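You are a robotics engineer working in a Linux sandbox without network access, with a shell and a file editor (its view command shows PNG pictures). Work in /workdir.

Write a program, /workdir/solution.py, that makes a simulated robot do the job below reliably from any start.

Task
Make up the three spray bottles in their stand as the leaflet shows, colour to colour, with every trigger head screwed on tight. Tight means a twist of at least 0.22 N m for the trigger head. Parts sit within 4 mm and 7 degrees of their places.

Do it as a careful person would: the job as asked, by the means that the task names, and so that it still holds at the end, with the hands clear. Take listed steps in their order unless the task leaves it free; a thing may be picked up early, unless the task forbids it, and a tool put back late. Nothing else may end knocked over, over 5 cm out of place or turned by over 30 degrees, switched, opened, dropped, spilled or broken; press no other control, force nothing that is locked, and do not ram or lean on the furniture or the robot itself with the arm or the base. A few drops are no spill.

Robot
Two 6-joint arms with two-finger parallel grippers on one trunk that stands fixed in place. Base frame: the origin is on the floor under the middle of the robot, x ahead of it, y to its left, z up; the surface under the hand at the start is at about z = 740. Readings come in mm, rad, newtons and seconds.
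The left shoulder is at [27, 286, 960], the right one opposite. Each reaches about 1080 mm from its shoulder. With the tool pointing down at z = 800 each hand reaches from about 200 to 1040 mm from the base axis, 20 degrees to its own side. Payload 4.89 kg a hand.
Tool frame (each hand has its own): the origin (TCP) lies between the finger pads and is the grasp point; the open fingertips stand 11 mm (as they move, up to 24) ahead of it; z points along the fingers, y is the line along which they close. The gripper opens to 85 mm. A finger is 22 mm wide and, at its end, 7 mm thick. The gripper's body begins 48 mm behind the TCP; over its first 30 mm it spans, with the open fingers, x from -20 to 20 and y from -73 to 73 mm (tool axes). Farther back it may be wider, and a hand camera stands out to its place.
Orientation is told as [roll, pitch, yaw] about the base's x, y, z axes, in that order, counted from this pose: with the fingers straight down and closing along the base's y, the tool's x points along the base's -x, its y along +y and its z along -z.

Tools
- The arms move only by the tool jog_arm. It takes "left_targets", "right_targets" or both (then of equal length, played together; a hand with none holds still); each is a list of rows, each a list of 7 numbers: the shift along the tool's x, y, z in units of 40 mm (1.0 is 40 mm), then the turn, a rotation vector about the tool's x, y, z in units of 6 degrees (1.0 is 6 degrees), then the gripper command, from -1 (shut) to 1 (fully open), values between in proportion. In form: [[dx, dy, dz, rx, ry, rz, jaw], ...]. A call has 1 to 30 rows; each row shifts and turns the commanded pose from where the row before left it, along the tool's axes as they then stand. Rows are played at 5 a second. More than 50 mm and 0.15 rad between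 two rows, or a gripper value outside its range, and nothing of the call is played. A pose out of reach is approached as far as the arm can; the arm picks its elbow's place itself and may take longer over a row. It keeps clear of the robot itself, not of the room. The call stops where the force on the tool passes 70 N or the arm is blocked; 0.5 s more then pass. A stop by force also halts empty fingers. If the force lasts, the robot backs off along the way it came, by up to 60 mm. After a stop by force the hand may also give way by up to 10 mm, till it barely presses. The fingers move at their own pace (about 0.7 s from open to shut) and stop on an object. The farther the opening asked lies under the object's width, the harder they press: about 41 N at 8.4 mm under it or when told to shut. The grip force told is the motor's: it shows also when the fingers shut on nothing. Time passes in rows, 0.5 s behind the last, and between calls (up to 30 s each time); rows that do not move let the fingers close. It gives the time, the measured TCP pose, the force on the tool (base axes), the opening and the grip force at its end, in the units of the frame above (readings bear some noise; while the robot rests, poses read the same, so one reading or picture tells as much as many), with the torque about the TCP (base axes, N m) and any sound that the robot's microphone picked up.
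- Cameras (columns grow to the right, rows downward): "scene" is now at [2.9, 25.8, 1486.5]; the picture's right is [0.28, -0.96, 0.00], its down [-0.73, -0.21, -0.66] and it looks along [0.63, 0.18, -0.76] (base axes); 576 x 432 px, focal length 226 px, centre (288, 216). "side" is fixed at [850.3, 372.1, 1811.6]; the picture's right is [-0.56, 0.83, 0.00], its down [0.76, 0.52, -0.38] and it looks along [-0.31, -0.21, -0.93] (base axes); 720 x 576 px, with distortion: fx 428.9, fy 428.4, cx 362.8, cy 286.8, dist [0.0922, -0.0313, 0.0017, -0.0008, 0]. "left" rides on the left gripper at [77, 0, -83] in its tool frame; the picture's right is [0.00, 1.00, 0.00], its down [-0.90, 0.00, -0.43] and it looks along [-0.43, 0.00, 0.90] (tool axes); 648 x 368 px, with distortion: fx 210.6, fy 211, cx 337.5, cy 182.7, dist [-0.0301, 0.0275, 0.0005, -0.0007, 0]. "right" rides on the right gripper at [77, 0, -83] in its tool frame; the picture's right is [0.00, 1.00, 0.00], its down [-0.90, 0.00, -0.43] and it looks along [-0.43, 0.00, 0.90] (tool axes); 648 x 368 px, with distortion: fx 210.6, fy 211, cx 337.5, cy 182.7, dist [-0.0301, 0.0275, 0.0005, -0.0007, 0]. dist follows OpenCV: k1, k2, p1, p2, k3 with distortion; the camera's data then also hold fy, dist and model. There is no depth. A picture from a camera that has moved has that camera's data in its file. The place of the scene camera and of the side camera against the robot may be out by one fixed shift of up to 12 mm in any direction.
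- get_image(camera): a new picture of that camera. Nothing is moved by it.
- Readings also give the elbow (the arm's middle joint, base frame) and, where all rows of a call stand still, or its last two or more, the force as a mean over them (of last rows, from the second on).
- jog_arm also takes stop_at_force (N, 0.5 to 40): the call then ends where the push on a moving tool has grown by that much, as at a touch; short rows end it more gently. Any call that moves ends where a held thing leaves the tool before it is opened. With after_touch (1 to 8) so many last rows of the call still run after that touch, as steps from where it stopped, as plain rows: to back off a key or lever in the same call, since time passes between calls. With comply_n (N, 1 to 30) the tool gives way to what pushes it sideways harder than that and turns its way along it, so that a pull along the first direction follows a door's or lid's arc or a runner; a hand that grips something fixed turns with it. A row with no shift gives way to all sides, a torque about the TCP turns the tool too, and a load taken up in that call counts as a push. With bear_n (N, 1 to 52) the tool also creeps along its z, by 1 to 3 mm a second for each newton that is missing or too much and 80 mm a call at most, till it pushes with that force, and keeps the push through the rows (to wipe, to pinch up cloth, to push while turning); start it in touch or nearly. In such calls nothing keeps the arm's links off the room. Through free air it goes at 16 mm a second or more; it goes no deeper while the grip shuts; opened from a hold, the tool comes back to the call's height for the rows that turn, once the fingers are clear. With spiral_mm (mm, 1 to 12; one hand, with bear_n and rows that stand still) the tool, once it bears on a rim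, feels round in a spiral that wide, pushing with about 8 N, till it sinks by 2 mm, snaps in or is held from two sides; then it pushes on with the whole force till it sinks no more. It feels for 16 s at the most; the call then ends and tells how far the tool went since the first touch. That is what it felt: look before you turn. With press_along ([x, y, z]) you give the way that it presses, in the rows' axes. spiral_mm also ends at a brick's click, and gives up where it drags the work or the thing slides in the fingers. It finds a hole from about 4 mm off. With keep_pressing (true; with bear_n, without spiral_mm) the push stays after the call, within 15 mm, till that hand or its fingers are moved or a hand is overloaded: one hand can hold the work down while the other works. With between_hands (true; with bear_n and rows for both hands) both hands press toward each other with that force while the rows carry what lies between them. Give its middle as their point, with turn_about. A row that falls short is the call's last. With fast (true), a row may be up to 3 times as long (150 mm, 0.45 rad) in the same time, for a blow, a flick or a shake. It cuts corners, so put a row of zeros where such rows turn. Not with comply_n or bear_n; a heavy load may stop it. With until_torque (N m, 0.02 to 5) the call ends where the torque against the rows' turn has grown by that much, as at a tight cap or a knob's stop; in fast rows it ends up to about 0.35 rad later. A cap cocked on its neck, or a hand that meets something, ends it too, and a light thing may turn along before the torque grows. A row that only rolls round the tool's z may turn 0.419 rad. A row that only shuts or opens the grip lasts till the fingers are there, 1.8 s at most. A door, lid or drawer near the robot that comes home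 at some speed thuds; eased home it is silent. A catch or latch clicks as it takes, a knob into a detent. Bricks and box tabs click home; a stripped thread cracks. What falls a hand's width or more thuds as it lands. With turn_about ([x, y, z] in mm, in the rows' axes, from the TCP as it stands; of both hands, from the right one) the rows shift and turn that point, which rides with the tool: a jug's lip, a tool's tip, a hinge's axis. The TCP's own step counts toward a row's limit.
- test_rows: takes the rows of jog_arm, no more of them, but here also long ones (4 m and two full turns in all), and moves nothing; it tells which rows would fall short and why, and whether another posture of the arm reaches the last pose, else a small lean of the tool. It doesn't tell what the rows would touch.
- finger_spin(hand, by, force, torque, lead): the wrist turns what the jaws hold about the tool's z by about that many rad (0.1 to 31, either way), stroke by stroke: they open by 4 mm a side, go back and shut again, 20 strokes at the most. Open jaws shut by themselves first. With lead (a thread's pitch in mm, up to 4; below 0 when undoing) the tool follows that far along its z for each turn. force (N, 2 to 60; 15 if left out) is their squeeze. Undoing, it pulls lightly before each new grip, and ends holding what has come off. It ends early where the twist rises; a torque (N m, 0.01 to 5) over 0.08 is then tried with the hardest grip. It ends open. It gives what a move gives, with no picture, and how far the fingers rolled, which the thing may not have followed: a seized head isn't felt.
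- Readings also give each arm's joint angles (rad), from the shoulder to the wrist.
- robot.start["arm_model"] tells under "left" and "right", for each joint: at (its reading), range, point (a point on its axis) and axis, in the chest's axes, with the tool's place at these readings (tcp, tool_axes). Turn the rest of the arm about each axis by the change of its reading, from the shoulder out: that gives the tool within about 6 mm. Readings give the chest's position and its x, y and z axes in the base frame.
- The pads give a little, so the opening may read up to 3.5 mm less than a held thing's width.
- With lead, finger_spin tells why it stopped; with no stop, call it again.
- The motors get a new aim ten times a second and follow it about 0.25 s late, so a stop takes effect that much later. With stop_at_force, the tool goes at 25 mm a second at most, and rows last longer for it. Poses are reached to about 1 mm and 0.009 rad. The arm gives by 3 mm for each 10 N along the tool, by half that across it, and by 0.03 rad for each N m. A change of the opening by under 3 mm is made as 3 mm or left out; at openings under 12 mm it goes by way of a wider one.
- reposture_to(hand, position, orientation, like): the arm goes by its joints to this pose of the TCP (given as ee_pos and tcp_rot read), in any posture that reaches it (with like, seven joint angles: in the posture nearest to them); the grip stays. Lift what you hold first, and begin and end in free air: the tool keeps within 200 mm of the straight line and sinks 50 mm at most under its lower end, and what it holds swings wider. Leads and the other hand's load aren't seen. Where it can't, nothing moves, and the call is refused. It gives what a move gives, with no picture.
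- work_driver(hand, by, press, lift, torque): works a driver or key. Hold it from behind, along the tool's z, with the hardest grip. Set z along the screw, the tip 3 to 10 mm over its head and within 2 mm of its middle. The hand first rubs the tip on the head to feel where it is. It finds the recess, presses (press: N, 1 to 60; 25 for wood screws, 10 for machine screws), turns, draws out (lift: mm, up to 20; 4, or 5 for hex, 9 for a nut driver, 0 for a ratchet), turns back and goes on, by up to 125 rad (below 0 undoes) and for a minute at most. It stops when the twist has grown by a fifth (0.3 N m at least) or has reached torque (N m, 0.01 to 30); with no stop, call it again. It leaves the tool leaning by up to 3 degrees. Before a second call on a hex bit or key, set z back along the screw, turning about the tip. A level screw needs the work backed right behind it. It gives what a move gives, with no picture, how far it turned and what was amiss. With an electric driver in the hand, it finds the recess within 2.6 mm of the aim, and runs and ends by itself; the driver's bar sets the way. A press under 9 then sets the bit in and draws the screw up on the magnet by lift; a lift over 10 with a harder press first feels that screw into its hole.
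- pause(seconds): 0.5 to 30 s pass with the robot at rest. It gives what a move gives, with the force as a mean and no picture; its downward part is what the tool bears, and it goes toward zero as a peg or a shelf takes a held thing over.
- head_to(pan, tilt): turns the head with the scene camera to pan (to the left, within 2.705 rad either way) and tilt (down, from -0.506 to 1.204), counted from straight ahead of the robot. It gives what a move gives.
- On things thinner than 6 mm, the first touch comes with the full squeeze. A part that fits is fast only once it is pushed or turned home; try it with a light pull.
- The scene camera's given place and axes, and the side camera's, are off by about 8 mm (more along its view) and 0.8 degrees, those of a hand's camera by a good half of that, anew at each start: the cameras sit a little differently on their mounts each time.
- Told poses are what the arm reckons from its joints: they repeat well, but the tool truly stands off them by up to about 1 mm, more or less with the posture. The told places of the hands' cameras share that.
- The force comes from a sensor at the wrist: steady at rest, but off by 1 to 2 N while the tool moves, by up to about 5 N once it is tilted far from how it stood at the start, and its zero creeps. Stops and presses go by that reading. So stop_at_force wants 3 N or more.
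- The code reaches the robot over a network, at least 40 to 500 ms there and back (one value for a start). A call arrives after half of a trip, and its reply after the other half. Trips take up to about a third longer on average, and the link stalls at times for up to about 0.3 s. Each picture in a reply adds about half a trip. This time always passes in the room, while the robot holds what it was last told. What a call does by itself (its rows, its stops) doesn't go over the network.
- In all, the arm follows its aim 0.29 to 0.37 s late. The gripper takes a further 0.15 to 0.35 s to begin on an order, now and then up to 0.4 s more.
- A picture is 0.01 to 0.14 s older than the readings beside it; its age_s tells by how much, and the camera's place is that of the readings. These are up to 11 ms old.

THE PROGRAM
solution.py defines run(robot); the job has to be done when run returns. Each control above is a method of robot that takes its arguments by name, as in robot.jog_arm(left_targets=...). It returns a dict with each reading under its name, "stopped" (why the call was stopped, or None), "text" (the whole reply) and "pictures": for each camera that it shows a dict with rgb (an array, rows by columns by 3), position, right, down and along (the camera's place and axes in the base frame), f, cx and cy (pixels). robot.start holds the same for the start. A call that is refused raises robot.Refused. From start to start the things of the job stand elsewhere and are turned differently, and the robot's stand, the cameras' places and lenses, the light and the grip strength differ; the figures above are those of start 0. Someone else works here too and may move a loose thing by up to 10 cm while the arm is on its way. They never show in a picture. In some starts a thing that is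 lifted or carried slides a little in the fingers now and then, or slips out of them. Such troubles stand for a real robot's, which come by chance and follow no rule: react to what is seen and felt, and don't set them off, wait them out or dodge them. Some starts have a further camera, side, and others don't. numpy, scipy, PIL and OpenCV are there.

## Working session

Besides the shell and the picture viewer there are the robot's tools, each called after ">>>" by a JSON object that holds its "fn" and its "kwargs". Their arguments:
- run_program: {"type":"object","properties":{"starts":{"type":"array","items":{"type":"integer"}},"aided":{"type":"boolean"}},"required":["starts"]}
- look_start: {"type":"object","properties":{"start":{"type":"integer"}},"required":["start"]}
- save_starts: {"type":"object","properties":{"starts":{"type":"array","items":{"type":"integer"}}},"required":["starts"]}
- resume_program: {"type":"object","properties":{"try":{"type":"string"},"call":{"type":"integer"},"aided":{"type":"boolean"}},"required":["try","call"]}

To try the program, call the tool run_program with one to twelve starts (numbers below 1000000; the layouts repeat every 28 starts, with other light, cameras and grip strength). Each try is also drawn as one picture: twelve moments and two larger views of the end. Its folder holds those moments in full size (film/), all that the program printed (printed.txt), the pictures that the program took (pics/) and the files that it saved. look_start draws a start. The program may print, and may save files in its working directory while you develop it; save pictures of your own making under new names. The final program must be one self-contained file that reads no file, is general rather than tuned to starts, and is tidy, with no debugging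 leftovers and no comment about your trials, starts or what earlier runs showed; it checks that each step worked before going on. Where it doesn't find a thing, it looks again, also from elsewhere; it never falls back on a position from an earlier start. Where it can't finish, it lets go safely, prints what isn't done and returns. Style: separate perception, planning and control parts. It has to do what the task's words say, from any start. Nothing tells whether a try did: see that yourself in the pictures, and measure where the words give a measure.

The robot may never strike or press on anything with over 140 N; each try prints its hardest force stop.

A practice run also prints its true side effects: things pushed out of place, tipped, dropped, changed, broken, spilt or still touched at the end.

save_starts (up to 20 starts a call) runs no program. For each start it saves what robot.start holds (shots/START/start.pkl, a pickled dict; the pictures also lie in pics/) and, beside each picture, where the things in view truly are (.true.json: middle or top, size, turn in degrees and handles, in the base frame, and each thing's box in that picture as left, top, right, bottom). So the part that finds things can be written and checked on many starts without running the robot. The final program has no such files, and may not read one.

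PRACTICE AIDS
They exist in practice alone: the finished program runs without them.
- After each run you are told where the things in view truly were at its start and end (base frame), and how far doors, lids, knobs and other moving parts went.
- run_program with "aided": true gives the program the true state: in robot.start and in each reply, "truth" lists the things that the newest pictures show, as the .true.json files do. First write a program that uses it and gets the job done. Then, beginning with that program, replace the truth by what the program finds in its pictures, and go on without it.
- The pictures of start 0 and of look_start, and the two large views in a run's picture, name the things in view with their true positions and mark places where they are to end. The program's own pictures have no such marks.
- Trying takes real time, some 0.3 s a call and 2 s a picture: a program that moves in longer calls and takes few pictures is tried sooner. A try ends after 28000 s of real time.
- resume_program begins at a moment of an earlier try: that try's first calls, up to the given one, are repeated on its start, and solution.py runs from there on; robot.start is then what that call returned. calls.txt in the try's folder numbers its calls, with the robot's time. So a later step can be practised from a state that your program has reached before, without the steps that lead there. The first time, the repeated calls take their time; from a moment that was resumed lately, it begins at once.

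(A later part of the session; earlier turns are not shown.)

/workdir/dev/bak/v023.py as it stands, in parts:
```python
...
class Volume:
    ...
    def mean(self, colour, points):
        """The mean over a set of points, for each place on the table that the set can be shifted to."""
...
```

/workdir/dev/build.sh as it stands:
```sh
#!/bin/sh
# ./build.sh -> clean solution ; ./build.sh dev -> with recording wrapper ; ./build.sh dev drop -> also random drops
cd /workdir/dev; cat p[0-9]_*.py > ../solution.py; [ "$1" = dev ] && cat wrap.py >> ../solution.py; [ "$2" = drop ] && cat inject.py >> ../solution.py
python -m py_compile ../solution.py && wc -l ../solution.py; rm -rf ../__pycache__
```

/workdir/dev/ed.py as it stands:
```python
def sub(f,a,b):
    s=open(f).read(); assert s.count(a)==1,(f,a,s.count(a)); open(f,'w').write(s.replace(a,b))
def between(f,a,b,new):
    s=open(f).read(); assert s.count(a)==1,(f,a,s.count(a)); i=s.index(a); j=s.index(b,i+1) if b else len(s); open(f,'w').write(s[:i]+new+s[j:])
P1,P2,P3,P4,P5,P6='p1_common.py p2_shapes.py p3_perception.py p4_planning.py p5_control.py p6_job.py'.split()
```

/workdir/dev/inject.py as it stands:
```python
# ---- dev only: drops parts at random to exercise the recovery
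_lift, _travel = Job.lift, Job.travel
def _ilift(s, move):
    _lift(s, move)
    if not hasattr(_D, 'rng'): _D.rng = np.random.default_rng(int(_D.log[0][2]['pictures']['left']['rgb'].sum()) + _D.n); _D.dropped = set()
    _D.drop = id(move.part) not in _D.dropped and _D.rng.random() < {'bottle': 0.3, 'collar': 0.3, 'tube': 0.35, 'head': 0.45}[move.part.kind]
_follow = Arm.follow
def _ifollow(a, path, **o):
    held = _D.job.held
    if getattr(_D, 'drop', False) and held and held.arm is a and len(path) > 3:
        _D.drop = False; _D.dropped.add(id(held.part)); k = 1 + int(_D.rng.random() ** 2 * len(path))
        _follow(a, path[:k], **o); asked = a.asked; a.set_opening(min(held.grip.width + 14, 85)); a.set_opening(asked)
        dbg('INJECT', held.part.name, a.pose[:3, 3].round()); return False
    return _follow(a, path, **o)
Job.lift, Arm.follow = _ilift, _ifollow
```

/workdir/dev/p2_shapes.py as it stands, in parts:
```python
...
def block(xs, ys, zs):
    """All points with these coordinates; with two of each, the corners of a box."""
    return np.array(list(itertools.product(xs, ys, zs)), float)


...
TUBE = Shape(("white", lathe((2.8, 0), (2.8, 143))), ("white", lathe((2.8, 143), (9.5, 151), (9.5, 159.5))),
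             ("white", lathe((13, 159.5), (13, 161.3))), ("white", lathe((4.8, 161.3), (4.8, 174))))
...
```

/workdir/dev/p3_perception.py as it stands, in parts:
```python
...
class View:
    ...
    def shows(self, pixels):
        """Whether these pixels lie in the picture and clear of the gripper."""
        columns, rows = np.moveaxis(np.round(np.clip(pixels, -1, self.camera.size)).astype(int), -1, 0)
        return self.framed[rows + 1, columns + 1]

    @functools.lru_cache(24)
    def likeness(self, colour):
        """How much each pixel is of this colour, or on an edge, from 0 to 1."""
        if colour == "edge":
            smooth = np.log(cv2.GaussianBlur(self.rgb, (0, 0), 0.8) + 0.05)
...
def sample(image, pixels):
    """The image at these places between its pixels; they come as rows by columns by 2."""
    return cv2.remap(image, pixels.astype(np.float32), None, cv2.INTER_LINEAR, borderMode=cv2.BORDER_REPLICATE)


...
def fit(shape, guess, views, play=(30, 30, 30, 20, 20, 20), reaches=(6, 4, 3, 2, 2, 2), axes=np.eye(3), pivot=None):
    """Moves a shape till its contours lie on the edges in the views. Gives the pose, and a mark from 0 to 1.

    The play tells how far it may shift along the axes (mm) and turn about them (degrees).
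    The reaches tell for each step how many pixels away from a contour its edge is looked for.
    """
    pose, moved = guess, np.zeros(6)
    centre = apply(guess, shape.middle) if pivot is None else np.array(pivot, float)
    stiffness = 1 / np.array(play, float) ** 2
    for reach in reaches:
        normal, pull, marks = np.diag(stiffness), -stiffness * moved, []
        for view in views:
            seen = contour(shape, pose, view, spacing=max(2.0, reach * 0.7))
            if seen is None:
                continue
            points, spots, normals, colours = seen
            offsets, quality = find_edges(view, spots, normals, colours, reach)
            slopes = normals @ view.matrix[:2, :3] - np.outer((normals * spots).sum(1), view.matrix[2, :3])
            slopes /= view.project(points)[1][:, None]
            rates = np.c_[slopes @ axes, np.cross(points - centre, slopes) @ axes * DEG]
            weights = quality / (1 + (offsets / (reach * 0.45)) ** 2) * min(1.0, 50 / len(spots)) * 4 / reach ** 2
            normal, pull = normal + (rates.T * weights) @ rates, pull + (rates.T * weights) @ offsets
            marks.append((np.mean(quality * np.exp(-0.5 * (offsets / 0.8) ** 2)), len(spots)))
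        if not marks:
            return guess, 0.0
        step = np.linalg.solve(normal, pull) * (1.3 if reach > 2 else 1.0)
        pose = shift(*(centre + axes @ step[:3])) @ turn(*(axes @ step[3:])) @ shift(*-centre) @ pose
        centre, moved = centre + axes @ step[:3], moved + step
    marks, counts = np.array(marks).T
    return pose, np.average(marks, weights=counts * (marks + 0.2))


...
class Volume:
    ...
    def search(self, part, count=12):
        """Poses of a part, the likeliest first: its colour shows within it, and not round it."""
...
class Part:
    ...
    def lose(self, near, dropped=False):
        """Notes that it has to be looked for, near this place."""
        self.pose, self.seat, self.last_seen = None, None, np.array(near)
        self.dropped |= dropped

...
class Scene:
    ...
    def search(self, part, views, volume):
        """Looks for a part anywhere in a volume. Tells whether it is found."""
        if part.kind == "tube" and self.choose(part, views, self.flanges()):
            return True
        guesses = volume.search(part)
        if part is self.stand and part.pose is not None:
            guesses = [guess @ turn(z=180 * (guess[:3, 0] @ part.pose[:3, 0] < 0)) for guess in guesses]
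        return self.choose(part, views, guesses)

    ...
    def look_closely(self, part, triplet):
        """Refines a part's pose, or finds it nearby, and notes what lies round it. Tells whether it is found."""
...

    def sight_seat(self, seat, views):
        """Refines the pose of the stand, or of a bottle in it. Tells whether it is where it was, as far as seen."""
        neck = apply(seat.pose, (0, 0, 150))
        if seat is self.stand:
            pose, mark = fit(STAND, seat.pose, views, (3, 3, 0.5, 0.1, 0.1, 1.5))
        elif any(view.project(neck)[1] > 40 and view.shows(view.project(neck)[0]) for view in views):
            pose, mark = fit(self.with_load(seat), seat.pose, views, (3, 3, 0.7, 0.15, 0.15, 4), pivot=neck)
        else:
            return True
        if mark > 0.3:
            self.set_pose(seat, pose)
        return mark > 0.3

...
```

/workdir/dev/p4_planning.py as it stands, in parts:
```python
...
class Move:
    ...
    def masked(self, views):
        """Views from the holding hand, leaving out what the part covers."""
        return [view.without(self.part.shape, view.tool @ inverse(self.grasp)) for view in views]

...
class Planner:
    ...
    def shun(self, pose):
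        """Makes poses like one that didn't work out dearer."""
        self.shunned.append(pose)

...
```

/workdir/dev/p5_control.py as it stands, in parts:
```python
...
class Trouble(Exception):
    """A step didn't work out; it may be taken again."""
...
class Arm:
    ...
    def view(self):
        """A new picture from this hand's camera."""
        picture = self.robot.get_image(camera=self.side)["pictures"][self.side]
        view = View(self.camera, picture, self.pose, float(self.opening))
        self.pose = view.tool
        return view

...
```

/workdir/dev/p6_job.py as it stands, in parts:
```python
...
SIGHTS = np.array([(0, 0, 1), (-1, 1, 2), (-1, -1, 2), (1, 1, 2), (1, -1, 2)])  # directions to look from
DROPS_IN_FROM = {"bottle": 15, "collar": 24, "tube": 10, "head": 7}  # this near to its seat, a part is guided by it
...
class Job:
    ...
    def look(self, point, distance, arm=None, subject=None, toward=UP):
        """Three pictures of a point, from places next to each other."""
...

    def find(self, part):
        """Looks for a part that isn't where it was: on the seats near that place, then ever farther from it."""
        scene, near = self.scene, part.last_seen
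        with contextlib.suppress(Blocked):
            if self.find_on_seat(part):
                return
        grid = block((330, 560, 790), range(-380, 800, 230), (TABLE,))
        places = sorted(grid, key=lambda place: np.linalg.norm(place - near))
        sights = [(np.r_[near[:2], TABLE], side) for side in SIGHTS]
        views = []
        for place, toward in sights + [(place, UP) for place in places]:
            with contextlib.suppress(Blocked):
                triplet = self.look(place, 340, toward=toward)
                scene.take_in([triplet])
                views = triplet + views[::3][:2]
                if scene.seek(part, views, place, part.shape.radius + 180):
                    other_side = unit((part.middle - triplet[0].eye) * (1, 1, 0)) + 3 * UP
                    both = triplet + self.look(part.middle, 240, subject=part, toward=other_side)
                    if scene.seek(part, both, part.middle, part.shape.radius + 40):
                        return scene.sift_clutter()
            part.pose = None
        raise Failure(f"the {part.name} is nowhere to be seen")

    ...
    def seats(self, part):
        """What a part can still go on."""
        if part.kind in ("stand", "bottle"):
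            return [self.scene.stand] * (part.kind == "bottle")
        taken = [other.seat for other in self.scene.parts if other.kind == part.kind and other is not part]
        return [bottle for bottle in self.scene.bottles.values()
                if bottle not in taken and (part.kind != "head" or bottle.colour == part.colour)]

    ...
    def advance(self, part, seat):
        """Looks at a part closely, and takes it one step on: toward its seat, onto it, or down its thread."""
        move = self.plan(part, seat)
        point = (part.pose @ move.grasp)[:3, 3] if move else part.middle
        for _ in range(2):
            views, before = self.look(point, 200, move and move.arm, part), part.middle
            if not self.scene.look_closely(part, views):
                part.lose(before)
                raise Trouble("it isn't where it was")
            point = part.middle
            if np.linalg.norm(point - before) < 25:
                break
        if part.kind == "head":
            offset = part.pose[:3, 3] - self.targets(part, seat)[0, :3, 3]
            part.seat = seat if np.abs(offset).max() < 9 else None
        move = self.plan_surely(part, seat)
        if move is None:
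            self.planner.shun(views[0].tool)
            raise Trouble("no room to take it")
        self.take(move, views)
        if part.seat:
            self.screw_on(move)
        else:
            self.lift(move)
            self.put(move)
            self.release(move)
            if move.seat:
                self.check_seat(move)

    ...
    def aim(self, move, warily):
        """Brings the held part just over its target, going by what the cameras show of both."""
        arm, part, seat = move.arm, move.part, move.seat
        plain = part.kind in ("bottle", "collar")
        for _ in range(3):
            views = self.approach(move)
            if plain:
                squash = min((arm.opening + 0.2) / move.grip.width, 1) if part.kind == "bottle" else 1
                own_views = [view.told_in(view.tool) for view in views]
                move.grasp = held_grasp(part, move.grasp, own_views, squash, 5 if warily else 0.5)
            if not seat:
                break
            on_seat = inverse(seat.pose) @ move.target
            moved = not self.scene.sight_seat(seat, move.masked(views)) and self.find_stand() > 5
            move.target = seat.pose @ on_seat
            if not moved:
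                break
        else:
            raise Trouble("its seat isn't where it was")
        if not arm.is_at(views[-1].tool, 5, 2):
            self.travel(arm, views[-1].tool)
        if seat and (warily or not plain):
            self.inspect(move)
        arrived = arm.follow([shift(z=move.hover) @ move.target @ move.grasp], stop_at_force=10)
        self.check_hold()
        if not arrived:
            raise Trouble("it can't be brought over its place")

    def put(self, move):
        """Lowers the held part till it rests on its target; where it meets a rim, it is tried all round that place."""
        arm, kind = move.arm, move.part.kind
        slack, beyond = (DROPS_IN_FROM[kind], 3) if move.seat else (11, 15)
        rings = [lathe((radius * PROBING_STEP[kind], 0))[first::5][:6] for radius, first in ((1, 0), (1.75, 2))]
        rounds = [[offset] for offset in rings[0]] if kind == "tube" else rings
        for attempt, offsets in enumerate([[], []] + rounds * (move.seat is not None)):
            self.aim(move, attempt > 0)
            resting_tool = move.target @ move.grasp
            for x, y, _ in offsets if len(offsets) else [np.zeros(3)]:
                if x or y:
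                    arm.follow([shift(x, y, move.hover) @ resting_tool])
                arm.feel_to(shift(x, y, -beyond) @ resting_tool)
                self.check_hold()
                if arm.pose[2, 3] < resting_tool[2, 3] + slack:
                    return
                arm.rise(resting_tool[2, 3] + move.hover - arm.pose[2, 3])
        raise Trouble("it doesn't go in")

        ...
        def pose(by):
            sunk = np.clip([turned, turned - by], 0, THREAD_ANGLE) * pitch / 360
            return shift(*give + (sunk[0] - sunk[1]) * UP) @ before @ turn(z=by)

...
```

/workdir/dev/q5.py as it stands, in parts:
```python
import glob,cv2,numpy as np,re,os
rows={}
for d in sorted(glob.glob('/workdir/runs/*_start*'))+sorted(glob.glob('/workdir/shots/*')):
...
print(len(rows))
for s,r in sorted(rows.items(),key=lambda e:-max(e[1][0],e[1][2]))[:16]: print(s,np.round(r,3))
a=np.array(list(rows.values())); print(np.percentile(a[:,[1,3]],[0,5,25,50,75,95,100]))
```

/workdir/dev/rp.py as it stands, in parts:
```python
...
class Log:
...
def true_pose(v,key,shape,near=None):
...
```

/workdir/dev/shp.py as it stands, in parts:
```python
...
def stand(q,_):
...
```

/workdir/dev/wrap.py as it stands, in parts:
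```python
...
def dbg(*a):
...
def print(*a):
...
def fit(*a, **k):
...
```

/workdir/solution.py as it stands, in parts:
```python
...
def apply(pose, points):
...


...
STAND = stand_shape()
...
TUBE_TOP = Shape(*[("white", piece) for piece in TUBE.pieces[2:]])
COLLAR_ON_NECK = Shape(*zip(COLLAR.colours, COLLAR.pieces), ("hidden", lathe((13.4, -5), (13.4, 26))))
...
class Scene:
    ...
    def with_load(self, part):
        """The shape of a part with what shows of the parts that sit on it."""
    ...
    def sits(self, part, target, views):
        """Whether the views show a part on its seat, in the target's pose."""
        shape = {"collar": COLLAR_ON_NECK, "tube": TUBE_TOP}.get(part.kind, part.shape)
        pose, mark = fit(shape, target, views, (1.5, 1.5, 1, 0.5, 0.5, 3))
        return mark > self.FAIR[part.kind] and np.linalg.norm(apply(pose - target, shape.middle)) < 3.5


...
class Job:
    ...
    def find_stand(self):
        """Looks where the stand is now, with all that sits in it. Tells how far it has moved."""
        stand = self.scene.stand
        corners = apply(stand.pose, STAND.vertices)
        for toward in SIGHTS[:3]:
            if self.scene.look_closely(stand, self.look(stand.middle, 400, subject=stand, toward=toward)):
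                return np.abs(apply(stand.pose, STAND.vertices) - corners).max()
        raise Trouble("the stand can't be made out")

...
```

View /workdir/dev/m.png

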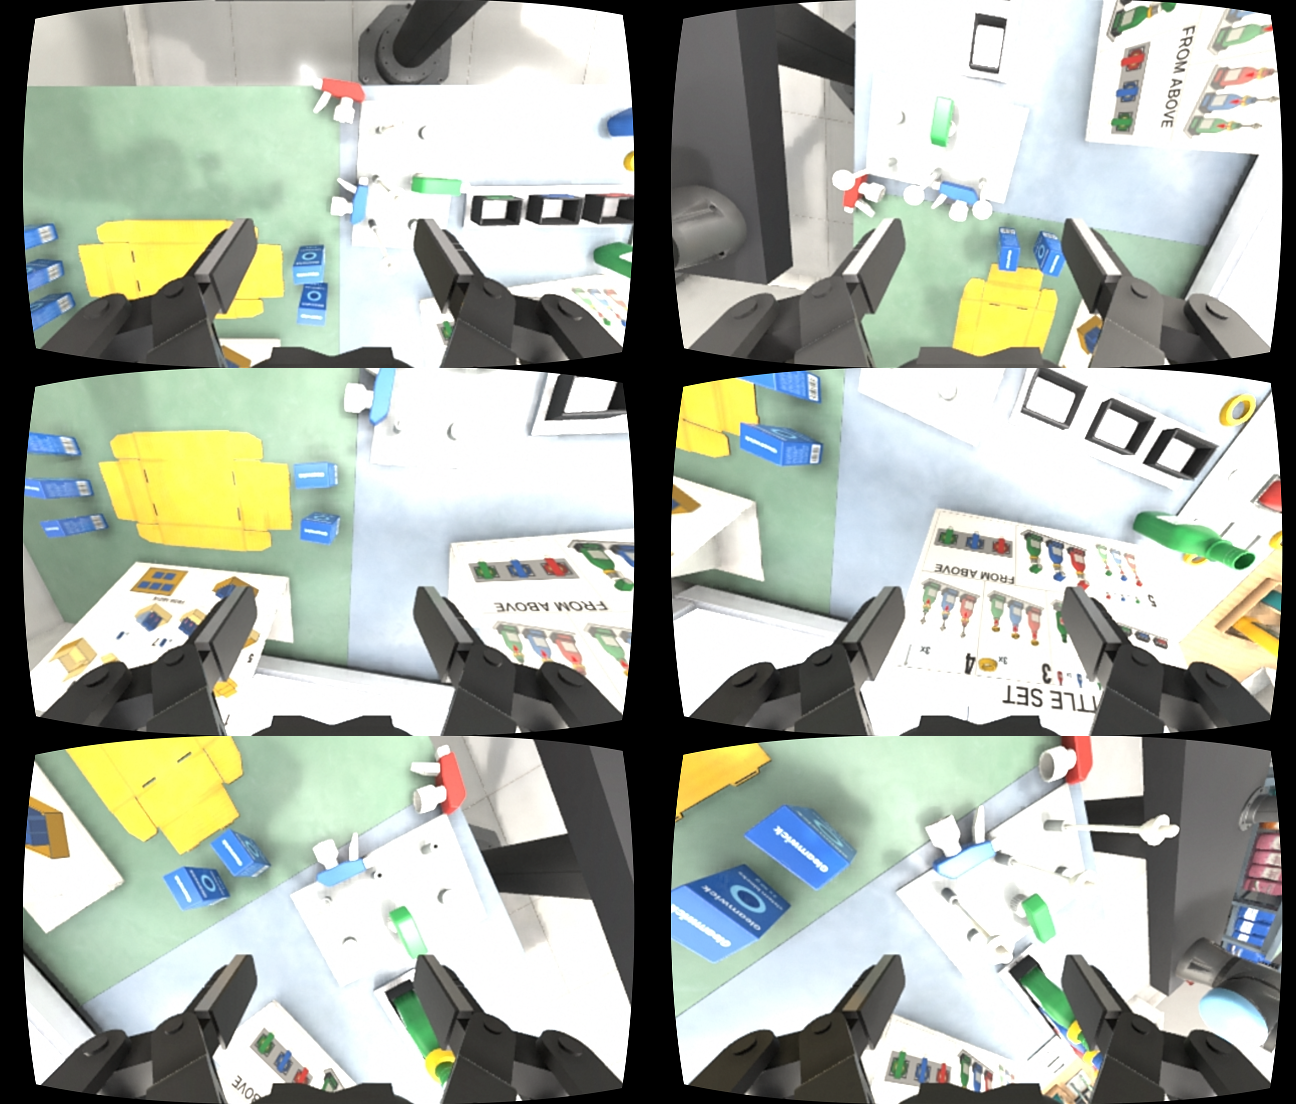

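>>> {"fn": "save_starts", "kwargs": {"starts": [1020,1021,1022,1023,1024,1025,1026,1027,1028,1029,1030,1031,1032,1033,1034,1035,1036,1037,1038,1039]}}

```text
shots/1020: start.pkl, pics/000_scene.true.json, pics/000_right.true.json, pics/000_left.true.json, pics/000_side.true.json
shots/1021: start.pkl, pics/000_scene.true.json, pics/000_right.true.json, pics/000_left.true.json, pics/000_side.true.json
shots/1022: start.pkl, pics/000_scene.true.json, pics/000_right.true.json, pics/000_left.true.json, pics/000_side.true.json
shots/1023: start.pkl, pics/000_scene.true.json, pics/000_right.true.json, pics/000_left.true.json, pics/000_side.true.json
shots/1024: start.pkl, pics/000_scene.true.json, pics/000_right.true.json, pics/000_left.true.json, pics/000_side.true.json
shots/1025: start.pkl, pics/000_scene.true.json, pics/000_right.true.json, pics/000_left.true.json, pics/000_side.true.json
shots/1026: start.pkl, pics/000_scene.true.json, pics/000_right.true.json, pics/000_left.true.json, pics/000_side.true.json
shots/1027: start.pkl, pics/000_scene.true.json, pics/000_right.true.json, pics/000_left.true.json, pics/000_side.true.json
shots/1028: start.pkl, pics/000_scene.true.json, pics/000_right.true.json, pics/000_left.true.json, pics/000_side.true.json
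shots/1029: start.pkl, pics/000_scene.true.json, pics/000_right.true.json, pics/000_left.true.json, pics/000_side.true.json
shots/1030: start.pkl, pics/000_scene.true.json, pics/000_right.true.json, pics/000_left.true.json, pics/000_side.true.json
shots/1031: start.pkl, pics/000_scene.true.json, pics/000_right.true.json, pics/000_left.true.json, pics/000_side.true.json
shots/1032: start.pkl, pics/000_scene.true.json, pics/000_right.true.json, pics/000_left.true.json, pics/000_side.true.json
shots/1033: start.pkl, pics/000_scene.true.json, pics/000_right.true.json, pics/000_left.true.json, pics/000_side.true.json
shots/1034: start.pkl, pics/000_scene.true.json, pics/000_right.true.json, pics/000_left.true.json, pics/000_side.true.json
shots/1035: start.pkl, pics/000_scene.true.json, pics/000_right.true.json, pics/000_left.true.json, pics/000_side.true.json
shots/1036: start.pkl, pics/000_scene.true.json, pics/000_right.true.json, pics/000_left.true.json, pics/000_side.true.json
shots/1037: start.pkl, pics/000_scene.true.json, pics/000_right.true.json, pics/000_left.true.json, pics/000_side.true.json
shots/1038: start.pkl, pics/000_scene.true.json, pics/000_right.true.json, pics/000_left.true.json, pics/000_side.true.json
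shots/1039: start.pkl, pics/000_scene.true.json, pics/000_right.true.json, pics/000_left.true.json, pics/000_side.true.json
```

>>> {"fn": "save_starts", "kwargs": {"starts": [1040,1041,1042,1043,1044,1045,1046,1047,1048,1049,1050,1051,1052,1053,1054,1055,1056,1057,1058,1059]}}

```text
shots/1040: start.pkl, pics/000_scene.true.json, pics/000_right.true.json, pics/000_left.true.json, pics/000_side.true.json
shots/1041: start.pkl, pics/000_scene.true.json, pics/000_right.true.json, pics/000_left.true.json, pics/000_side.true.json
shots/1042: start.pkl, pics/000_scene.true.json, pics/000_right.true.json, pics/000_left.true.json, pics/000_side.true.json
shots/1043: start.pkl, pics/000_scene.true.json, pics/000_right.true.json, pics/000_left.true.json, pics/000_side.true.json
shots/1044: start.pkl, pics/000_scene.true.json, pics/000_right.true.json, pics/000_left.true.json, pics/000_side.true.json
shots/1045: start.pkl, pics/000_scene.true.json, pics/000_right.true.json, pics/000_left.true.json, pics/000_side.true.json
shots/1046: start.pkl, pics/000_scene.true.json, pics/000_right.true.json, pics/000_left.true.json, pics/000_side.true.json
shots/1047: start.pkl, pics/000_scene.true.json, pics/000_right.true.json, pics/000_left.true.json, pics/000_side.true.json
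shots/1048: start.pkl, pics/000_scene.true.json, pics/000_right.true.json, pics/000_left.true.json, pics/000_side.true.json
shots/1049: start.pkl, pics/000_scene.true.json, pics/000_right.true.json, pics/000_left.true.json, pics/000_side.true.json
shots/1050: start.pkl, pics/000_scene.true.json, pics/000_right.true.json, pics/000_left.true.json, pics/000_side.true.json
shots/1051: start.pkl, pics/000_scene.true.json, pics/000_right.true.json, pics/000_left.true.json, pics/000_side.true.json
shots/1052: start.pkl, pics/000_scene.true.json, pics/000_right.true.json, pics/000_left.true.json, pics/000_side.true.json
shots/1053: start.pkl, pics/000_scene.true.json, pics/000_right.true.json, pics/000_left.true.json, pics/000_side.true.json
shots/1054: start.pkl, pics/000_scene.true.json, pics/000_right.true.json, pics/000_left.true.json, pics/000_side.true.json
shots/1055: start.pkl, pics/000_scene.true.json, pics/000_right.true.json, pics/000_left.true.json, pics/000_side.true.json
shots/1056: start.pkl, pics/000_scene.true.json, pics/000_right.true.json, pics/000_left.true.json, pics/000_side.true.json
shots/1057: start.pkl, pics/000_scene.true.json, pics/000_right.true.json, pics/000_left.true.json, pics/000_side.true.json
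shots/1058: start.pkl, pics/000_scene.true.json, pics/000_right.true.json, pics/000_left.true.json, pics/000_side.true.json
shots/1059: start.pkl, pics/000_scene.true.json, pics/000_right.true.json, pics/000_left.true.json, pics/000_side.true.json
```

>>> {"fn": "save_starts", "kwargs": {"starts": [1060,1061,1062,1063,1064,1065,1066,1067,1068,1069,1070,1071,1072,1073,1074,1075,1076,1077,1078,1079]}}

```text
shots/1060: start.pkl, pics/000_scene.true.json, pics/000_right.true.json, pics/000_left.true.json, pics/000_side.true.json
shots/1061: start.pkl, pics/000_scene.true.json, pics/000_right.true.json, pics/000_left.true.json, pics/000_side.true.json
shots/1062: start.pkl, pics/000_scene.true.json, pics/000_right.true.json, pics/000_left.true.json, pics/000_side.true.json
shots/1063: start.pkl, pics/000_scene.true.json, pics/000_right.true.json, pics/000_left.true.json, pics/000_side.true.json
shots/1064: start.pkl, pics/000_scene.true.json, pics/000_right.true.json, pics/000_left.true.json, pics/000_side.true.json
shots/1065: start.pkl, pics/000_scene.true.json, pics/000_right.true.json, pics/000_left.true.json, pics/000_side.true.json
shots/1066: start.pkl, pics/000_scene.true.json, pics/000_right.true.json, pics/000_left.true.json, pics/000_side.true.json
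shots/1067: start.pkl, pics/000_scene.true.json, pics/000_right.true.json, pics/000_left.true.json, pics/000_side.true.json
shots/1068: start.pkl, pics/000_scene.true.json, pics/000_right.true.json, pics/000_left.true.json, pics/000_side.true.json
shots/1069: start.pkl, pics/000_scene.true.json, pics/000_right.true.json, pics/000_left.true.json, pics/000_side.true.json
shots/1070: start.pkl, pics/000_scene.true.json, pics/000_right.true.json, pics/000_left.true.json, pics/000_side.true.json
shots/1071: start.pkl, pics/000_scene.true.json, pics/000_right.true.json, pics/000_left.true.json, pics/000_side.true.json
shots/1072: start.pkl, pics/000_scene.true.json, pics/000_right.true.json, pics/000_left.true.json, pics/000_side.true.json
shots/1073: start.pkl, pics/000_scene.true.json, pics/000_right.true.json, pics/000_left.true.json, pics/000_side.true.json
shots/1074: start.pkl, pics/000_scene.true.json, pics/000_right.true.json, pics/000_left.true.json, pics/000_side.true.json
shots/1075: start.pkl, pics/000_scene.true.json, pics/000_right.true.json, pics/000_left.true.json, pics/000_side.true.json
shots/1076: start.pkl, pics/000_scene.true.json, pics/000_right.true.json, pics/000_left.true.json, pics/000_side.true.json
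shots/1077: start.pkl, pics/000_scene.true.json, pics/000_right.true.json, pics/000_left.true.json, pics/000_side.true.json
shots/1078: start.pkl, pics/000_scene.true.json, pics/000_right.true.json, pics/000_left.true.json, pics/000_side.true.json
shots/1079: start.pkl, pics/000_scene.true.json, pics/000_right.true.json, pics/000_left.true.json, pics/000_side.true.json
```

>>> {"fn": "save_starts", "kwargs": {"starts": [1080,1081,1082,1083,1084,1085,1086,1087,1088,1089,1090,1091,1092,1093,1094,1095,1096,1097,1098,1099]}}

```text
shots/1080: start.pkl, pics/000_scene.true.json, pics/000_right.true.json, pics/000_left.true.json, pics/000_side.true.json
shots/1081: start.pkl, pics/000_scene.true.json, pics/000_right.true.json, pics/000_left.true.json, pics/000_side.true.json
shots/1082: start.pkl, pics/000_scene.true.json, pics/000_right.true.json, pics/000_left.true.json, pics/000_side.true.json
shots/1083: start.pkl, pics/000_scene.true.json, pics/000_right.true.json, pics/000_left.true.json, pics/000_side.true.json
shots/1084: start.pkl, pics/000_scene.true.json, pics/000_right.true.json, pics/000_left.true.json, pics/000_side.true.json
shots/1085: start.pkl, pics/000_scene.true.json, pics/000_right.true.json, pics/000_left.true.json, pics/000_side.true.json
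shots/1086: start.pkl, pics/000_scene.true.json, pics/000_right.true.json, pics/000_left.true.json, pics/000_side.true.json
shots/1087: start.pkl, pics/000_scene.true.json, pics/000_right.true.json, pics/000_left.true.json, pics/000_side.true.json
shots/1088: start.pkl, pics/000_scene.true.json, pics/000_right.true.json, pics/000_left.true.json, pics/000_side.true.json
shots/1089: start.pkl, pics/000_scene.true.json, pics/000_right.true.json, pics/000_left.true.json, pics/000_side.true.json
shots/1090: start.pkl, pics/000_scene.true.json, pics/000_right.true.json, pics/000_left.true.json, pics/000_side.true.json
shots/1091: start.pkl, pics/000_scene.true.json, pics/000_right.true.json, pics/000_left.true.json, pics/000_side.true.json
shots/1092: start.pkl, pics/000_scene.true.json, pics/000_right.true.json, pics/000_left.true.json, pics/000_side.true.json
shots/1093: start.pkl, pics/000_scene.true.json, pics/000_right.true.json, pics/000_left.true.json, pics/000_side.true.json
shots/1094: start.pkl, pics/000_scene.true.json, pics/000_right.true.json, pics/000_left.true.json, pics/000_side.true.json
shots/1095: start.pkl, pics/000_scene.true.json, pics/000_right.true.json, pics/000_left.true.json, pics/000_side.true.json
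shots/1096: start.pkl, pics/000_scene.true.json, pics/000_right.true.json, pics/000_left.true.json, pics/000_side.true.json
shots/1097: start.pkl, pics/000_scene.true.json, pics/000_right.true.json, pics/000_left.true.json, pics/000_side.true.json
shots/1098: start.pkl, pics/000_scene.true.json, pics/000_right.true.json, pics/000_left.true.json, pics/000_side.true.json
shots/1099: start.pkl, pics/000_scene.true.json, pics/000_right.true.json, pics/000_left.true.json, pics/000_side.true.json
```

```bash
cd /workdir; sed -i 's/np.round(r,3))/s%28," ".join("%.2f"%x for x in r))/' dev/q5.py; cat >> dev/q5.py <<'E'
print('darkest'); 
for s,r in sorted(rows.items(),key=lambda e:min(e[1][1],e[1][3]))[:6]: print(s,s%28," ".join("%.2f"%x for x in r))
print('brightest'); 
for s,r in sorted(rows.items(),key=lambda e:-max(e[1][1],e[1][3]))[:10]: print(s,s%28," ".join("%.2f"%x for x in r))
E
python dev/q5.py
```

```text
172
72 16 0.00 166.00 0.28 255.00
1056 20 0.02 173.67 0.14 253.33
24 24 0.04 213.33 0.00 183.33
1049 13 0.04 203.33 0.00 150.67
52 24 0.03 192.33 0.01 186.33
1006 26 0.03 177.67 0.00 153.33
58 2 0.03 179.33 0.01 176.00
13 13 0.03 180.00 0.00 164.33
1010 2 0.03 176.33 0.00 148.00
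69 13 0.03 189.00 0.00 195.67
1023 15 0.02 200.00 0.02 215.00
63 7 0.02 168.33 0.00 147.67
1091 27 0.02 188.67 0.01 195.00
1040 4 0.02 177.00 0.00 143.67
9 9 0.02 240.33 0.00 147.67
1043 7 0.02 187.67 0.01 201.00
[112.66666667 130.1        144.5        155.16666667 168.41666667
 194.61666667 255.        ]
darkest
1063 27 0.00 145.67 0.00 112.67
1019 11 0.00 150.00 0.00 113.67
1054 18 0.00 175.67 0.00 116.67
67 11 0.00 127.33 0.00 121.33
5 5 0.00 122.67 0.00 156.67
45 17 0.00 148.00 0.00 122.67
brightest
72 16 0.00 166.00 0.28 255.00
1056 20 0.02 173.67 0.14 253.33
9 9 0.02 240.33 0.00 147.67
1023 15 0.02 200.00 0.02 215.00
24 24 0.04 213.33 0.00 183.33
1064 0 0.00 170.33 0.02 204.00
1049 13 0.04 203.33 0.00 150.67
1042 6 0.00 199.67 0.00 202.00
1043 7 0.02 187.67 0.01 201.00
1059 23 0.00 167.67 0.01 199.33
```

```bash
cd /workdir; python - <<'E'
import glob,re,collections,numpy as np
Z=collections.defaultdict(list); blind=collections.Counter(); seats=collections.Counter()
for f in sorted(glob.glob('runs/03[2567]_*/dbg.txt')):
    kind=None
    for l in open(f):
        m=re.search(r'PICK (?:\w+ )?(bottle|collar|tube|head) .*-> (.*)',l)
        if m: kind=m[1]; seat='[' not in m[2]
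        m=re.search(r' put o .* rel target \[(.*)\]',l)
        if m and seat: Z[kind].append(float(m[1].split()[2]))
        if '  seat ' in l:
            seats[kind]+=1
            if 'True  [' in l: blind[kind]+=1
            if 'False' in l: blind[kind+' false']+=1
for k,z in Z.items(): z=np.sort(z); print(k,len(z),z[:12],z[-5:])
print(blind,seats)
E
```

```text
bottle 86 [-3.5 -3.4 -3.2 -3.  -2.6 -2.2 -2.  -1.9 -1.8 -1.7 -1.7 -1.7] [ 1.   1.3  1.7  1.7 12.6]
collar 93 [-3.  -2.8 -2.3 -2.  -1.7 -1.6 -1.5 -1.5 -1.5 -1.4 -1.3 -1.2] [ 1.6  2.   2.2  2.3 21. ]
tube 76 [-1.9 -1.8 -1.8 -1.8 -1.7 -1.7 -1.6 -1.6 -1.6 -1.5 -1.4 -1.4] [2.  2.6 3.3 3.7 6. ]
head 73 [-2.8 -2.5 -2.5 -2.3 -2.1 -2.1 -2.  -1.9 -1.9 -1.8 -1.8 -1.8] [0.2 0.2 0.3 0.7 1.5]
Counter({'collar false': 11, 'head false': 10, 'head': 9, 'bottle false': 6, 'tube': 5, 'collar': 4, 'tube false': 4}) Counter({'collar': 95, 'bottle': 91, 'tube': 79, 'head': 79})
```

```bash
cd /workdir/dev; cat > edit7.py <<'E'
from ed import *
sub(P3, '''        columns, rows = np.moveaxis(np.round(np.clip(pixels, -1, self.camera.size)).astype(int), -1, 0)
        return self.framed[rows + 1, columns + 1]
''', '''        columns, rows = np.moveaxis(np.round(np.clip(pixels, -1, self.camera.size)).astype(int), -1, 0)
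        return self.framed[rows + 1, columns + 1]

    def overexposed(self, pixels):
        """Whether the picture is blank white round these pixels."""
        return sample(self.raw, pixels[:, None] + block((-2, 2), (-2, 2), (0,))[:, :2]).min((1, 2)) > 245
''')
sub(P3, '''            marks.append((np.mean(quality * np.exp(-0.5 * (offsets / 0.8) ** 2)), len(spots)))
''', '''            untold = (colours == "white") & view.overexposed(spots)
            marks.append((np.where(untold, 0.14, quality * np.exp(-0.5 * (offsets / 0.8) ** 2)).mean(), len(spots)))
''')
sub(P3, '''    The reaches tell for each step how many pixels away from a contour its edge is looked for.
''', '''    The reaches tell for each step how many pixels away from a contour its edge is looked for.
    White contours in overexposed areas speak neither for a pose nor against it.
''')
sub(P3, '''    def sight_seat(self, seat, views):
        """Refines the pose of the stand, or of a bottle in it. Tells whether it is where it was, as far as seen."""
''', '''    def sight_seat(self, seat, views, trusting):
        """Refines the pose of the stand, or of a bottle in it. Tells whether it is where it was.

        A neck that no view shows is taken on trust, or not.
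        """
''')
sub(P3, '''        else:
            return True
        if mark > 0.3:''', '''        else:
            return trusting
        if mark > 0.3:''')
sub(P6, '''self.scene.sight_seat(seat, move.masked(views)) and''', '''self.scene.sight_seat(seat, move.masked(views), not warily) and''')
sub(P6, '''        """Lowers the held part till it rests on its target; where it meets a rim, it is tried all round that place."""
        arm, kind = move.arm, move.part.kind
        slack, beyond = (DROPS_IN_FROM[kind], 3) if move.seat else (11, 15)
''', '''        """Lowers the held part till it rests on its target.

        Where it meets a rim, or nothing at all, it is aimed anew; after that it is tried all round that place.
        """
        arm, kind = move.arm, move.part.kind
        slack, beyond = (DROPS_IN_FROM[kind], 8) if move.seat else (11, 15)
''')
sub(P6, '''                if arm.pose[2, 3] < resting_tool[2, 3] + slack:
                    return
''', '''                if arm.pose[2, 3] < resting_tool[2, 3] + slack and (arm.stopped or attempt > 0 or not move.seat):
                    return
''')
sub(P6, '''            views, before = self.look(point, 200, move and move.arm, part), part.middle
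            if not self.scene.look_closely(part, views):
                part.lose(before)
                raise Trouble("it isn't where it was")
            point = part.middle
''', '''            before, views = part.middle, self.examine(part, point, move and move.arm)
            point = part.middle
''')
sub(P6, '''    def find(self, part):
''', '''    def examine(self, part, point, arm):
        """Looks closely at a point of a part, from above or else aslant. Gives views that show the part."""
        for toward in SIGHTS:
            views = self.look(point, 200, arm, part, toward)
            if self.scene.look_closely(part, views):
                return views
            self.planner.shun(views[0].tool)
        part.lose(part.middle)
        raise Trouble("it isn't where it was")

    def find(self, part):
''')
sub('wrap.py', '''lambda r, s, p, v: dbg(' seat\'''', '''lambda r, s, p, v, t: dbg(' seat\'''')
E
python edit7.py; cat > q7.py <<'E'
from ck import *
import time
L=Log('037_start72')
for n in (514,572,728,764,800,634):
    V=L.views(n-6,n)[-3:]; pose=true_pose(V[0],'tube',TUBE,(586,-256,835) if n!=634 else (490,-251,835))
    t=time.time(); print(n, '%.2f'%fit(TUBE,pose,V,(10,10,3,.4,.4,1))[1], '%.3f s'%(time.time()-t))
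E
OMP_NUM_THREADS=1 python q7.py; ./build.sh dev; echo "037_start72 719" > resume.txt
```

```text
514 0.21 0.081 s
572 0.19 0.081 s
728 0.20 0.061 s
764 0.18 0.033 s
800 0.18 0.038 s
634 0.62 0.034 s
2195 ../solution.py
```

>>> {"fn": "resume_program", "kwargs": {"try": "037_start72", "call": 719, "aided": true}}

```text
start 72: the program ran to its end; ended at 1815 s after 402 calls; force stops 0; side effects: none; picture: runs/043_start72/film.png
truly, at the start (base frame, mm): bottle stand middle [550.0, 102.0, 763.0], turned -89.0 degrees; washroom refill bottle middle [535.0, 455.0, 834.0], turned -90.0 degrees; warning collar middle [456.0, 280.0, 745.0], turned -69.0 degrees; dip tube middle [396.0, -247.0, 835.0], turned -93.0 degrees; glass refill bottle middle [379.0, 237.0, 826.0], turned -62.0 degrees; warning collar middle [596.0, 555.0, 745.0], turned -130.0 degrees; dip tube middle [491.0, -251.0, 835.0], turned -93.0 degrees; counter refill bottle middle [659.0, 271.0, 826.0], turned 107.0 degrees; warning collar middle [690.0, 407.0, 752.0], turned 102.0 degrees; dip tube middle [586.0, -256.0, 835.0], turned -93.0 degrees; trigger head middle [342.0, -329.0, 757.0], turned -102.0 degrees; trigger head middle [531.0, -305.0, 762.0], turned -93.0 degrees; trigger head middle [496.0, -145.0, 782.0], turned 177.0 degrees; cistern block box middle [660.0, -385.0, 781.0], turned -86.0 degrees; trigger board middle [494.0, -192.0, 764.0], turned -93.0 degrees; spray leaflet middle [837.0, 83.0, 873.0], turned -81.0 degrees
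truly, at the end (base frame, mm): bottle stand middle [550.0, 102.0, 763.0], turned -89.0 degrees; washroom refill bottle middle [548.0, 217.0, 839.0], turned -90.0 degrees; warning collar middle [548.0, 217.0, 899.0], turned -74.0 degrees; dip tube middle [548.0, 217.0, 854.0], turned -47.0 degrees; glass refill bottle middle [549.0, 103.0, 839.0], turned -90.0 degrees; warning collar middle [549.0, 104.0, 899.0], turned -173.0 degrees; dip tube middle [552.0, -12.0, 854.0], turned -77.0 degrees; counter refill bottle middle [552.0, -12.0, 839.0], turned 90.0 degrees; warning collar middle [553.0, -13.0, 899.0], turned 61.0 degrees; dip tube middle [549.0, 103.0, 854.0], turned -55.0 degrees; trigger head middle [532.0, 217.0, 940.0], turned -89.0 degrees; trigger head middle [533.0, 102.0, 940.0], turned -88.0 degrees; trigger head middle [536.0, -12.0, 940.0], turned -89.0 degrees; bleach ticket middle [586.0, 722.0, 771.0], turned -90.0 degrees; bathroom cleaner ticket middle [586.0, 818.0, 771.0], turned -90.0 degrees
truly, parts that move: yellow display tray left inner wall turns from 90 (shut) to 0 (open) degrees: 0 at the start, 0 to 0 on the way, 0 at the end; yellow display tray front wall turns from 90 (shut) to 0 (open) degrees: 0 at the start, 0 to 0 on the way, 0 at the end; yellow display tray left front ear turns from 90 (shut) to 0 (open) degrees: 0 at the start, 0 to 0 on the way, 0 at the end
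1121 All three bottles are made up.
calls 1121 robot s 1815 real s 1206
```

```bash
cd /workdir; cat runs/043_start72/dbg.txt | grep -v "twist\|stopped in row\|jog\|CK" | cut -c1-150 | head -70
```

```text
728 1101 close tube False 0.17 0.28 (51 fits) [ 585.6 -255.8  834.7] y0 t0 err [-0.4  0.2 -0.3] (y-93 t0)
736 1115 close tube True 0.44 [ 584.1 -255.   837. ] y0 t0 err [-1.9  1.   2. ] (y-93 t0)
741 1124  still True 0.17 0.41 [ 583.9 -254.9  837.4] y0 t0 err [-2.1  1.1  2.4] (y-93 t0)
744 1130  still True 0.18 0.37 [ 584.2 -255.3  836.5] y0 t0 err [-1.8  0.7  1.5] (y-93 t0)
754 1145  seat blue bottle False 0.16 [549.1 103.2 838.3] y94 t0 err [-0.9  0.2 -0.7] (y-88 t0)
761 1154 close stand True 0.52 [549.6 101.5 762.8] y-89 t0 err [-0.4 -0.5 -0.2] (y-89 t0)
772 1174  frame 0.62 [-0.4  0.2  0. ] sight [-0.48 -0.82 -0.32] y [-0.44 -0.9   0.  ]
772 1174  held 0.47 0.58 (22 fits) d [0.5 0.1 0. ] [-0.   0.7 -0. ] [ 550.8  103.5 1024.5] y34 t0 err [-1.2 -0.5  0.5] (y-60 t1)
775 1190  put o 10.0 rel target [-0.6  0.4  2.4]
778 1193  sits True 0.38 [549.4 102.6 852.7] y34 t0 err [-1.6 -0.4 -1.3] (y-60 t0)
789 1211 close green head True 0.73 0.71 [ 495.9 -145.3  780.8] y177 t0 err [-0.1 -0.3 -1.2] (y177 t0)
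794 1217  still True 0.70 0.71 0.69 [ 495.7 -145.3  780.7] y177 t0 err [-0.3 -0.3 -1.3] (y177 t0)
797 1223  still True 0.61 0.71 0.66 [ 495.7 -145.3  780.7] y177 t0 err [-0.3 -0.3 -1.3] (y177 t0)
800 1228  still True 0.58 0.69 0.64 [ 495.7 -145.3  780.4] y177 t0 err [-0.3 -0.3 -1.6] (y177 t0)
808 1239  seat green bottle True 0.53 [551.1 -12.8 838.2] y93 t0 err [ 0.1 -0.8 -0.8] (y91 t0)
816 1247  frame 0.53 [-0.   0.2  0.6] sight [ 0.    0.94 -0.34] y [-0.17  0.99 -0.  ]
816 1247  held 0.34 0.40 (22 fits) d [ 0.  0. -0.] [ 0.  -0.1 -0. ] [ 535.6  -15.3 1013. ] y-80 t0 err [ 0.6 -0.3 -2. ] (y-80 t0)
820 1260  put o 28.1 rel target [ 0.   0.1 -1.4]
823 1262  sits True 0.57 [536.2 -15.8 945.3] y-79 t0 err [ 1.2 -0.8 -0.7] (y-79 t0)
831 1268 close green head True 0.72 0.71 [535.2 -15.5 944.8] y-79 t0 err [ 0.2 -0.5 -1.2] (y-79 t0)
835 1273  still True 0.56 0.70 0.67 [535.3 -15.4 945.2] y-79 t0 err [ 0.3 -0.4 -0.8] (y-79 t0)
838 1279  still True 0.57 0.66 0.63 [535.2 -15.4 944.4] y-79 t0 err [ 0.2 -0.4 -1.6] (y-79 t0)
841 1284  still True 0.38 0.61 0.58 [535.2 -15.4 944.2] y-79 t0 err [ 0.2 -0.4 -1.8] (y-79 t0)
849 1292  ANEW -6.2
886 1378  sits True 0.74 [534.9 -12.6 938.7] y-89 t0 err [-1.1 -0.6 -1.3] (y-89 t0)
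886 1378 SCREWED green head turned 739.2 True [534.9 -12.6 938.7] y-89 t0 err [-1.1 -0.6 -1.3] (y-89 t0)
895 1387 close red head True 0.63 [ 342.9 -327.8  757.9] y-19 t90 err [0.9 1.2 0.9] (y-102 t90)
900 1396  still True 0.71 0.64 [ 342.3 -327.8  758. ] y-18 t91 err [0.3 1.2 1. ] (y-102 t90)
903 1402  still True 0.65 0.64 [ 342.5 -327.8  757.8] y-18 t90 err [0.5 1.2 0.8] (y-102 t90)
906 1407  still True 0.58 0.61 [ 342.4 -327.8  757.8] y-18 t90 err [0.4 1.2 0.8] (y-102 t90)
913 1419  seat red bottle False 0.22 [547.5 216.7 837.9] y91 t0 err [-0.5 -0.3 -1.1] (y-88 t0)
920 1428 close stand True 0.61 [549.8 102.1 763. ] y-89 t0 err [-0.2  0.1 -0. ] (y-89 t0)
929 1445  frame 0.53 [ 0.3  0.3 -0. ] sight [-0.57  0.77 -0.27] y [-0.63  0.78  0.01]
929 1445  held 0.31 0.38 (22 fits) d [-0.3  0.   0.1] [ 0.2 -0.1  0. ] [ 556.7  202.8 1013.4] y39 t1 err [-1.3  0.8 -0.6] (y40 t0)
933 1459  put o 34.8 rel target [ 0.5 -0.1  0.8]
937 1464  sits True 0.69 [557.4 205.3 945.3] y39 t0 err [-1.6  1.3 -0.7] (y40 t0)
946 1473 close red head True 0.76 0.76 [558.2 204.4 944.1] y40 t0 err [-0.8  0.4 -1.9] (y40 t0)
950 1481  still True 0.61 0.70 0.70 [558.2 204.5 944.4] y40 t0 err [-0.8  0.5 -1.6] (y40 t0)
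953 1487  still True 0.60 0.67 0.64 [558.3 204.6 944.7] y40 t0 err [-0.7  0.6 -1.3] (y40 t0)
956 1492  still True 0.61 0.66 0.60 [558.4 204.8 944.3] y40 t0 err [-0.6  0.8 -1.7] (y40 t0)
964 1500  ANEW -125.1
1005 1603  sits True 0.60 [533.1 216.3 938.4] y-89 t0 err [ 1.1 -0.7 -1.6] (y-89 t0)
1005 1603 SCREWED red head turned 739.4 True [533.1 216.3 938.4] y-89 t0 err [ 1.1 -0.7 -1.6] (y-89 t0)
1014 1614 close blue head True 0.46 [ 531.2 -306.1  764.4] y-101 t89 err [ 0.2 -1.1  2.4] (y-93 t90)
1019 1619  still True 0.64 0.50 [ 531.2 -306.   764.2] y-101 t89 err [ 0.2 -1.   2.2] (y-93 t90)
1022 1625  still True 0.51 0.50 [ 531.4 -306.3  762.9] y-99 t90 err [ 0.4 -1.3  0.9] (y-93 t90)
1025 1630  still True 0.48 0.50 [ 531.5 -306.2  762.3] y-98 t90 err [ 0.5 -1.2  0.3] (y-93 t90)
1033 1642  seat blue bottle True 0.38 [549.1 103.4 838.9] y93 t0 err [-0.9  0.4 -0.1] (y-88 t0)
1042 1651  frame 0.24 [0. 0. 0.] sight [ 0.11 -0.96 -0.27] y [-0.21  0.98 -0.  ]
1042 1651  held 0.50 0.74 (22 fits) d [-1.6 -0.5  1.4] [-2.1 -0.4 -1.5] [ 548.5  118.5 1014.2] y-165 t1 err [-0.5 -0.5 -0.8] (y-165 t1)
1045 1663  put o 34.8 rel target [ 0.1 -0.3 -0.9]
1049 1668  sits True 0.36 [546.4 118.4 946. ] y-169 t0 err [ 0.4 -0.6 -0. ] (y-169 t0)
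1059 1682 close blue head True 0.75 0.75 [546.2 118.9 944.5] y-169 t0 err [ 0.2 -0.1 -1.5] (y-169 t0)
1063 1687  still True 0.64 0.73 0.72 [546.3 118.8 945.1] y-169 t0 err [ 0.3 -0.2 -0.9] (y-169 t0)
1066 1693  still True 0.64 0.71 0.69 [546.3 118.8 945.2] y-169 t0 err [ 0.3 -0.2 -0.8] (y-169 t0)
1069 1698  still True 0.61 0.69 0.67 [546.2 118.8 944.7] y-169 t0 err [ 0.2 -0.2 -1.3] (y-169 t0)
1077 1707  ANEW 84.6
1118 1809  sits True 0.59 [533.8 103.3 938.5] y-89 t0 err [ 0.8  1.3 -1.5] (y-88 t0)
1118 1809 SCREWED blue head turned 739.6 True [533.8 103.3 938.5] y-89 t0 err [ 0.8  1.3 -1.5] (y-88 t0)
1121 1815 !! All three bottles are made up.
```

```bash
cd /workdir/dev; cat > edit8.py <<'E'
from ed import *
sub(P6, '''        stand = self.scene.stand
        corners = apply(stand.pose, STAND.vertices)
        for toward in SIGHTS[:3]:
            if self.scene.look_closely(stand, self.look(stand.middle, 400, subject=stand, toward=toward)):
''', '''        scene, stand = self.scene, self.scene.stand
        corners = apply(stand.pose, STAND.vertices)
        for toward in SIGHTS:
            views = self.look(stand.middle, 400, subject=stand, toward=toward)
            if scene.look_closely(stand, views) or scene.sits(stand, stand.pose, views):
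''')
sub(P3, '''        """Whether the views show a part on its seat, in the target's pose."""
        shape = {"collar": COLLAR_ON_NECK, "tube": TUBE_TOP}.get(part.kind, part.shape)
''', '''        """Whether the views show a part sitting in the target's pose."""
        shape = {"collar": COLLAR_ON_NECK, "tube": TUBE_TOP}.get(part.kind) or self.with_load(part)
''')
E
python edit8.py; cat p[0-9]_*.py wrap.py inject2.py > ../solution.py; python -m py_compile ../solution.py; rm -rf ../__pycache__
```

```text
(no output)
```

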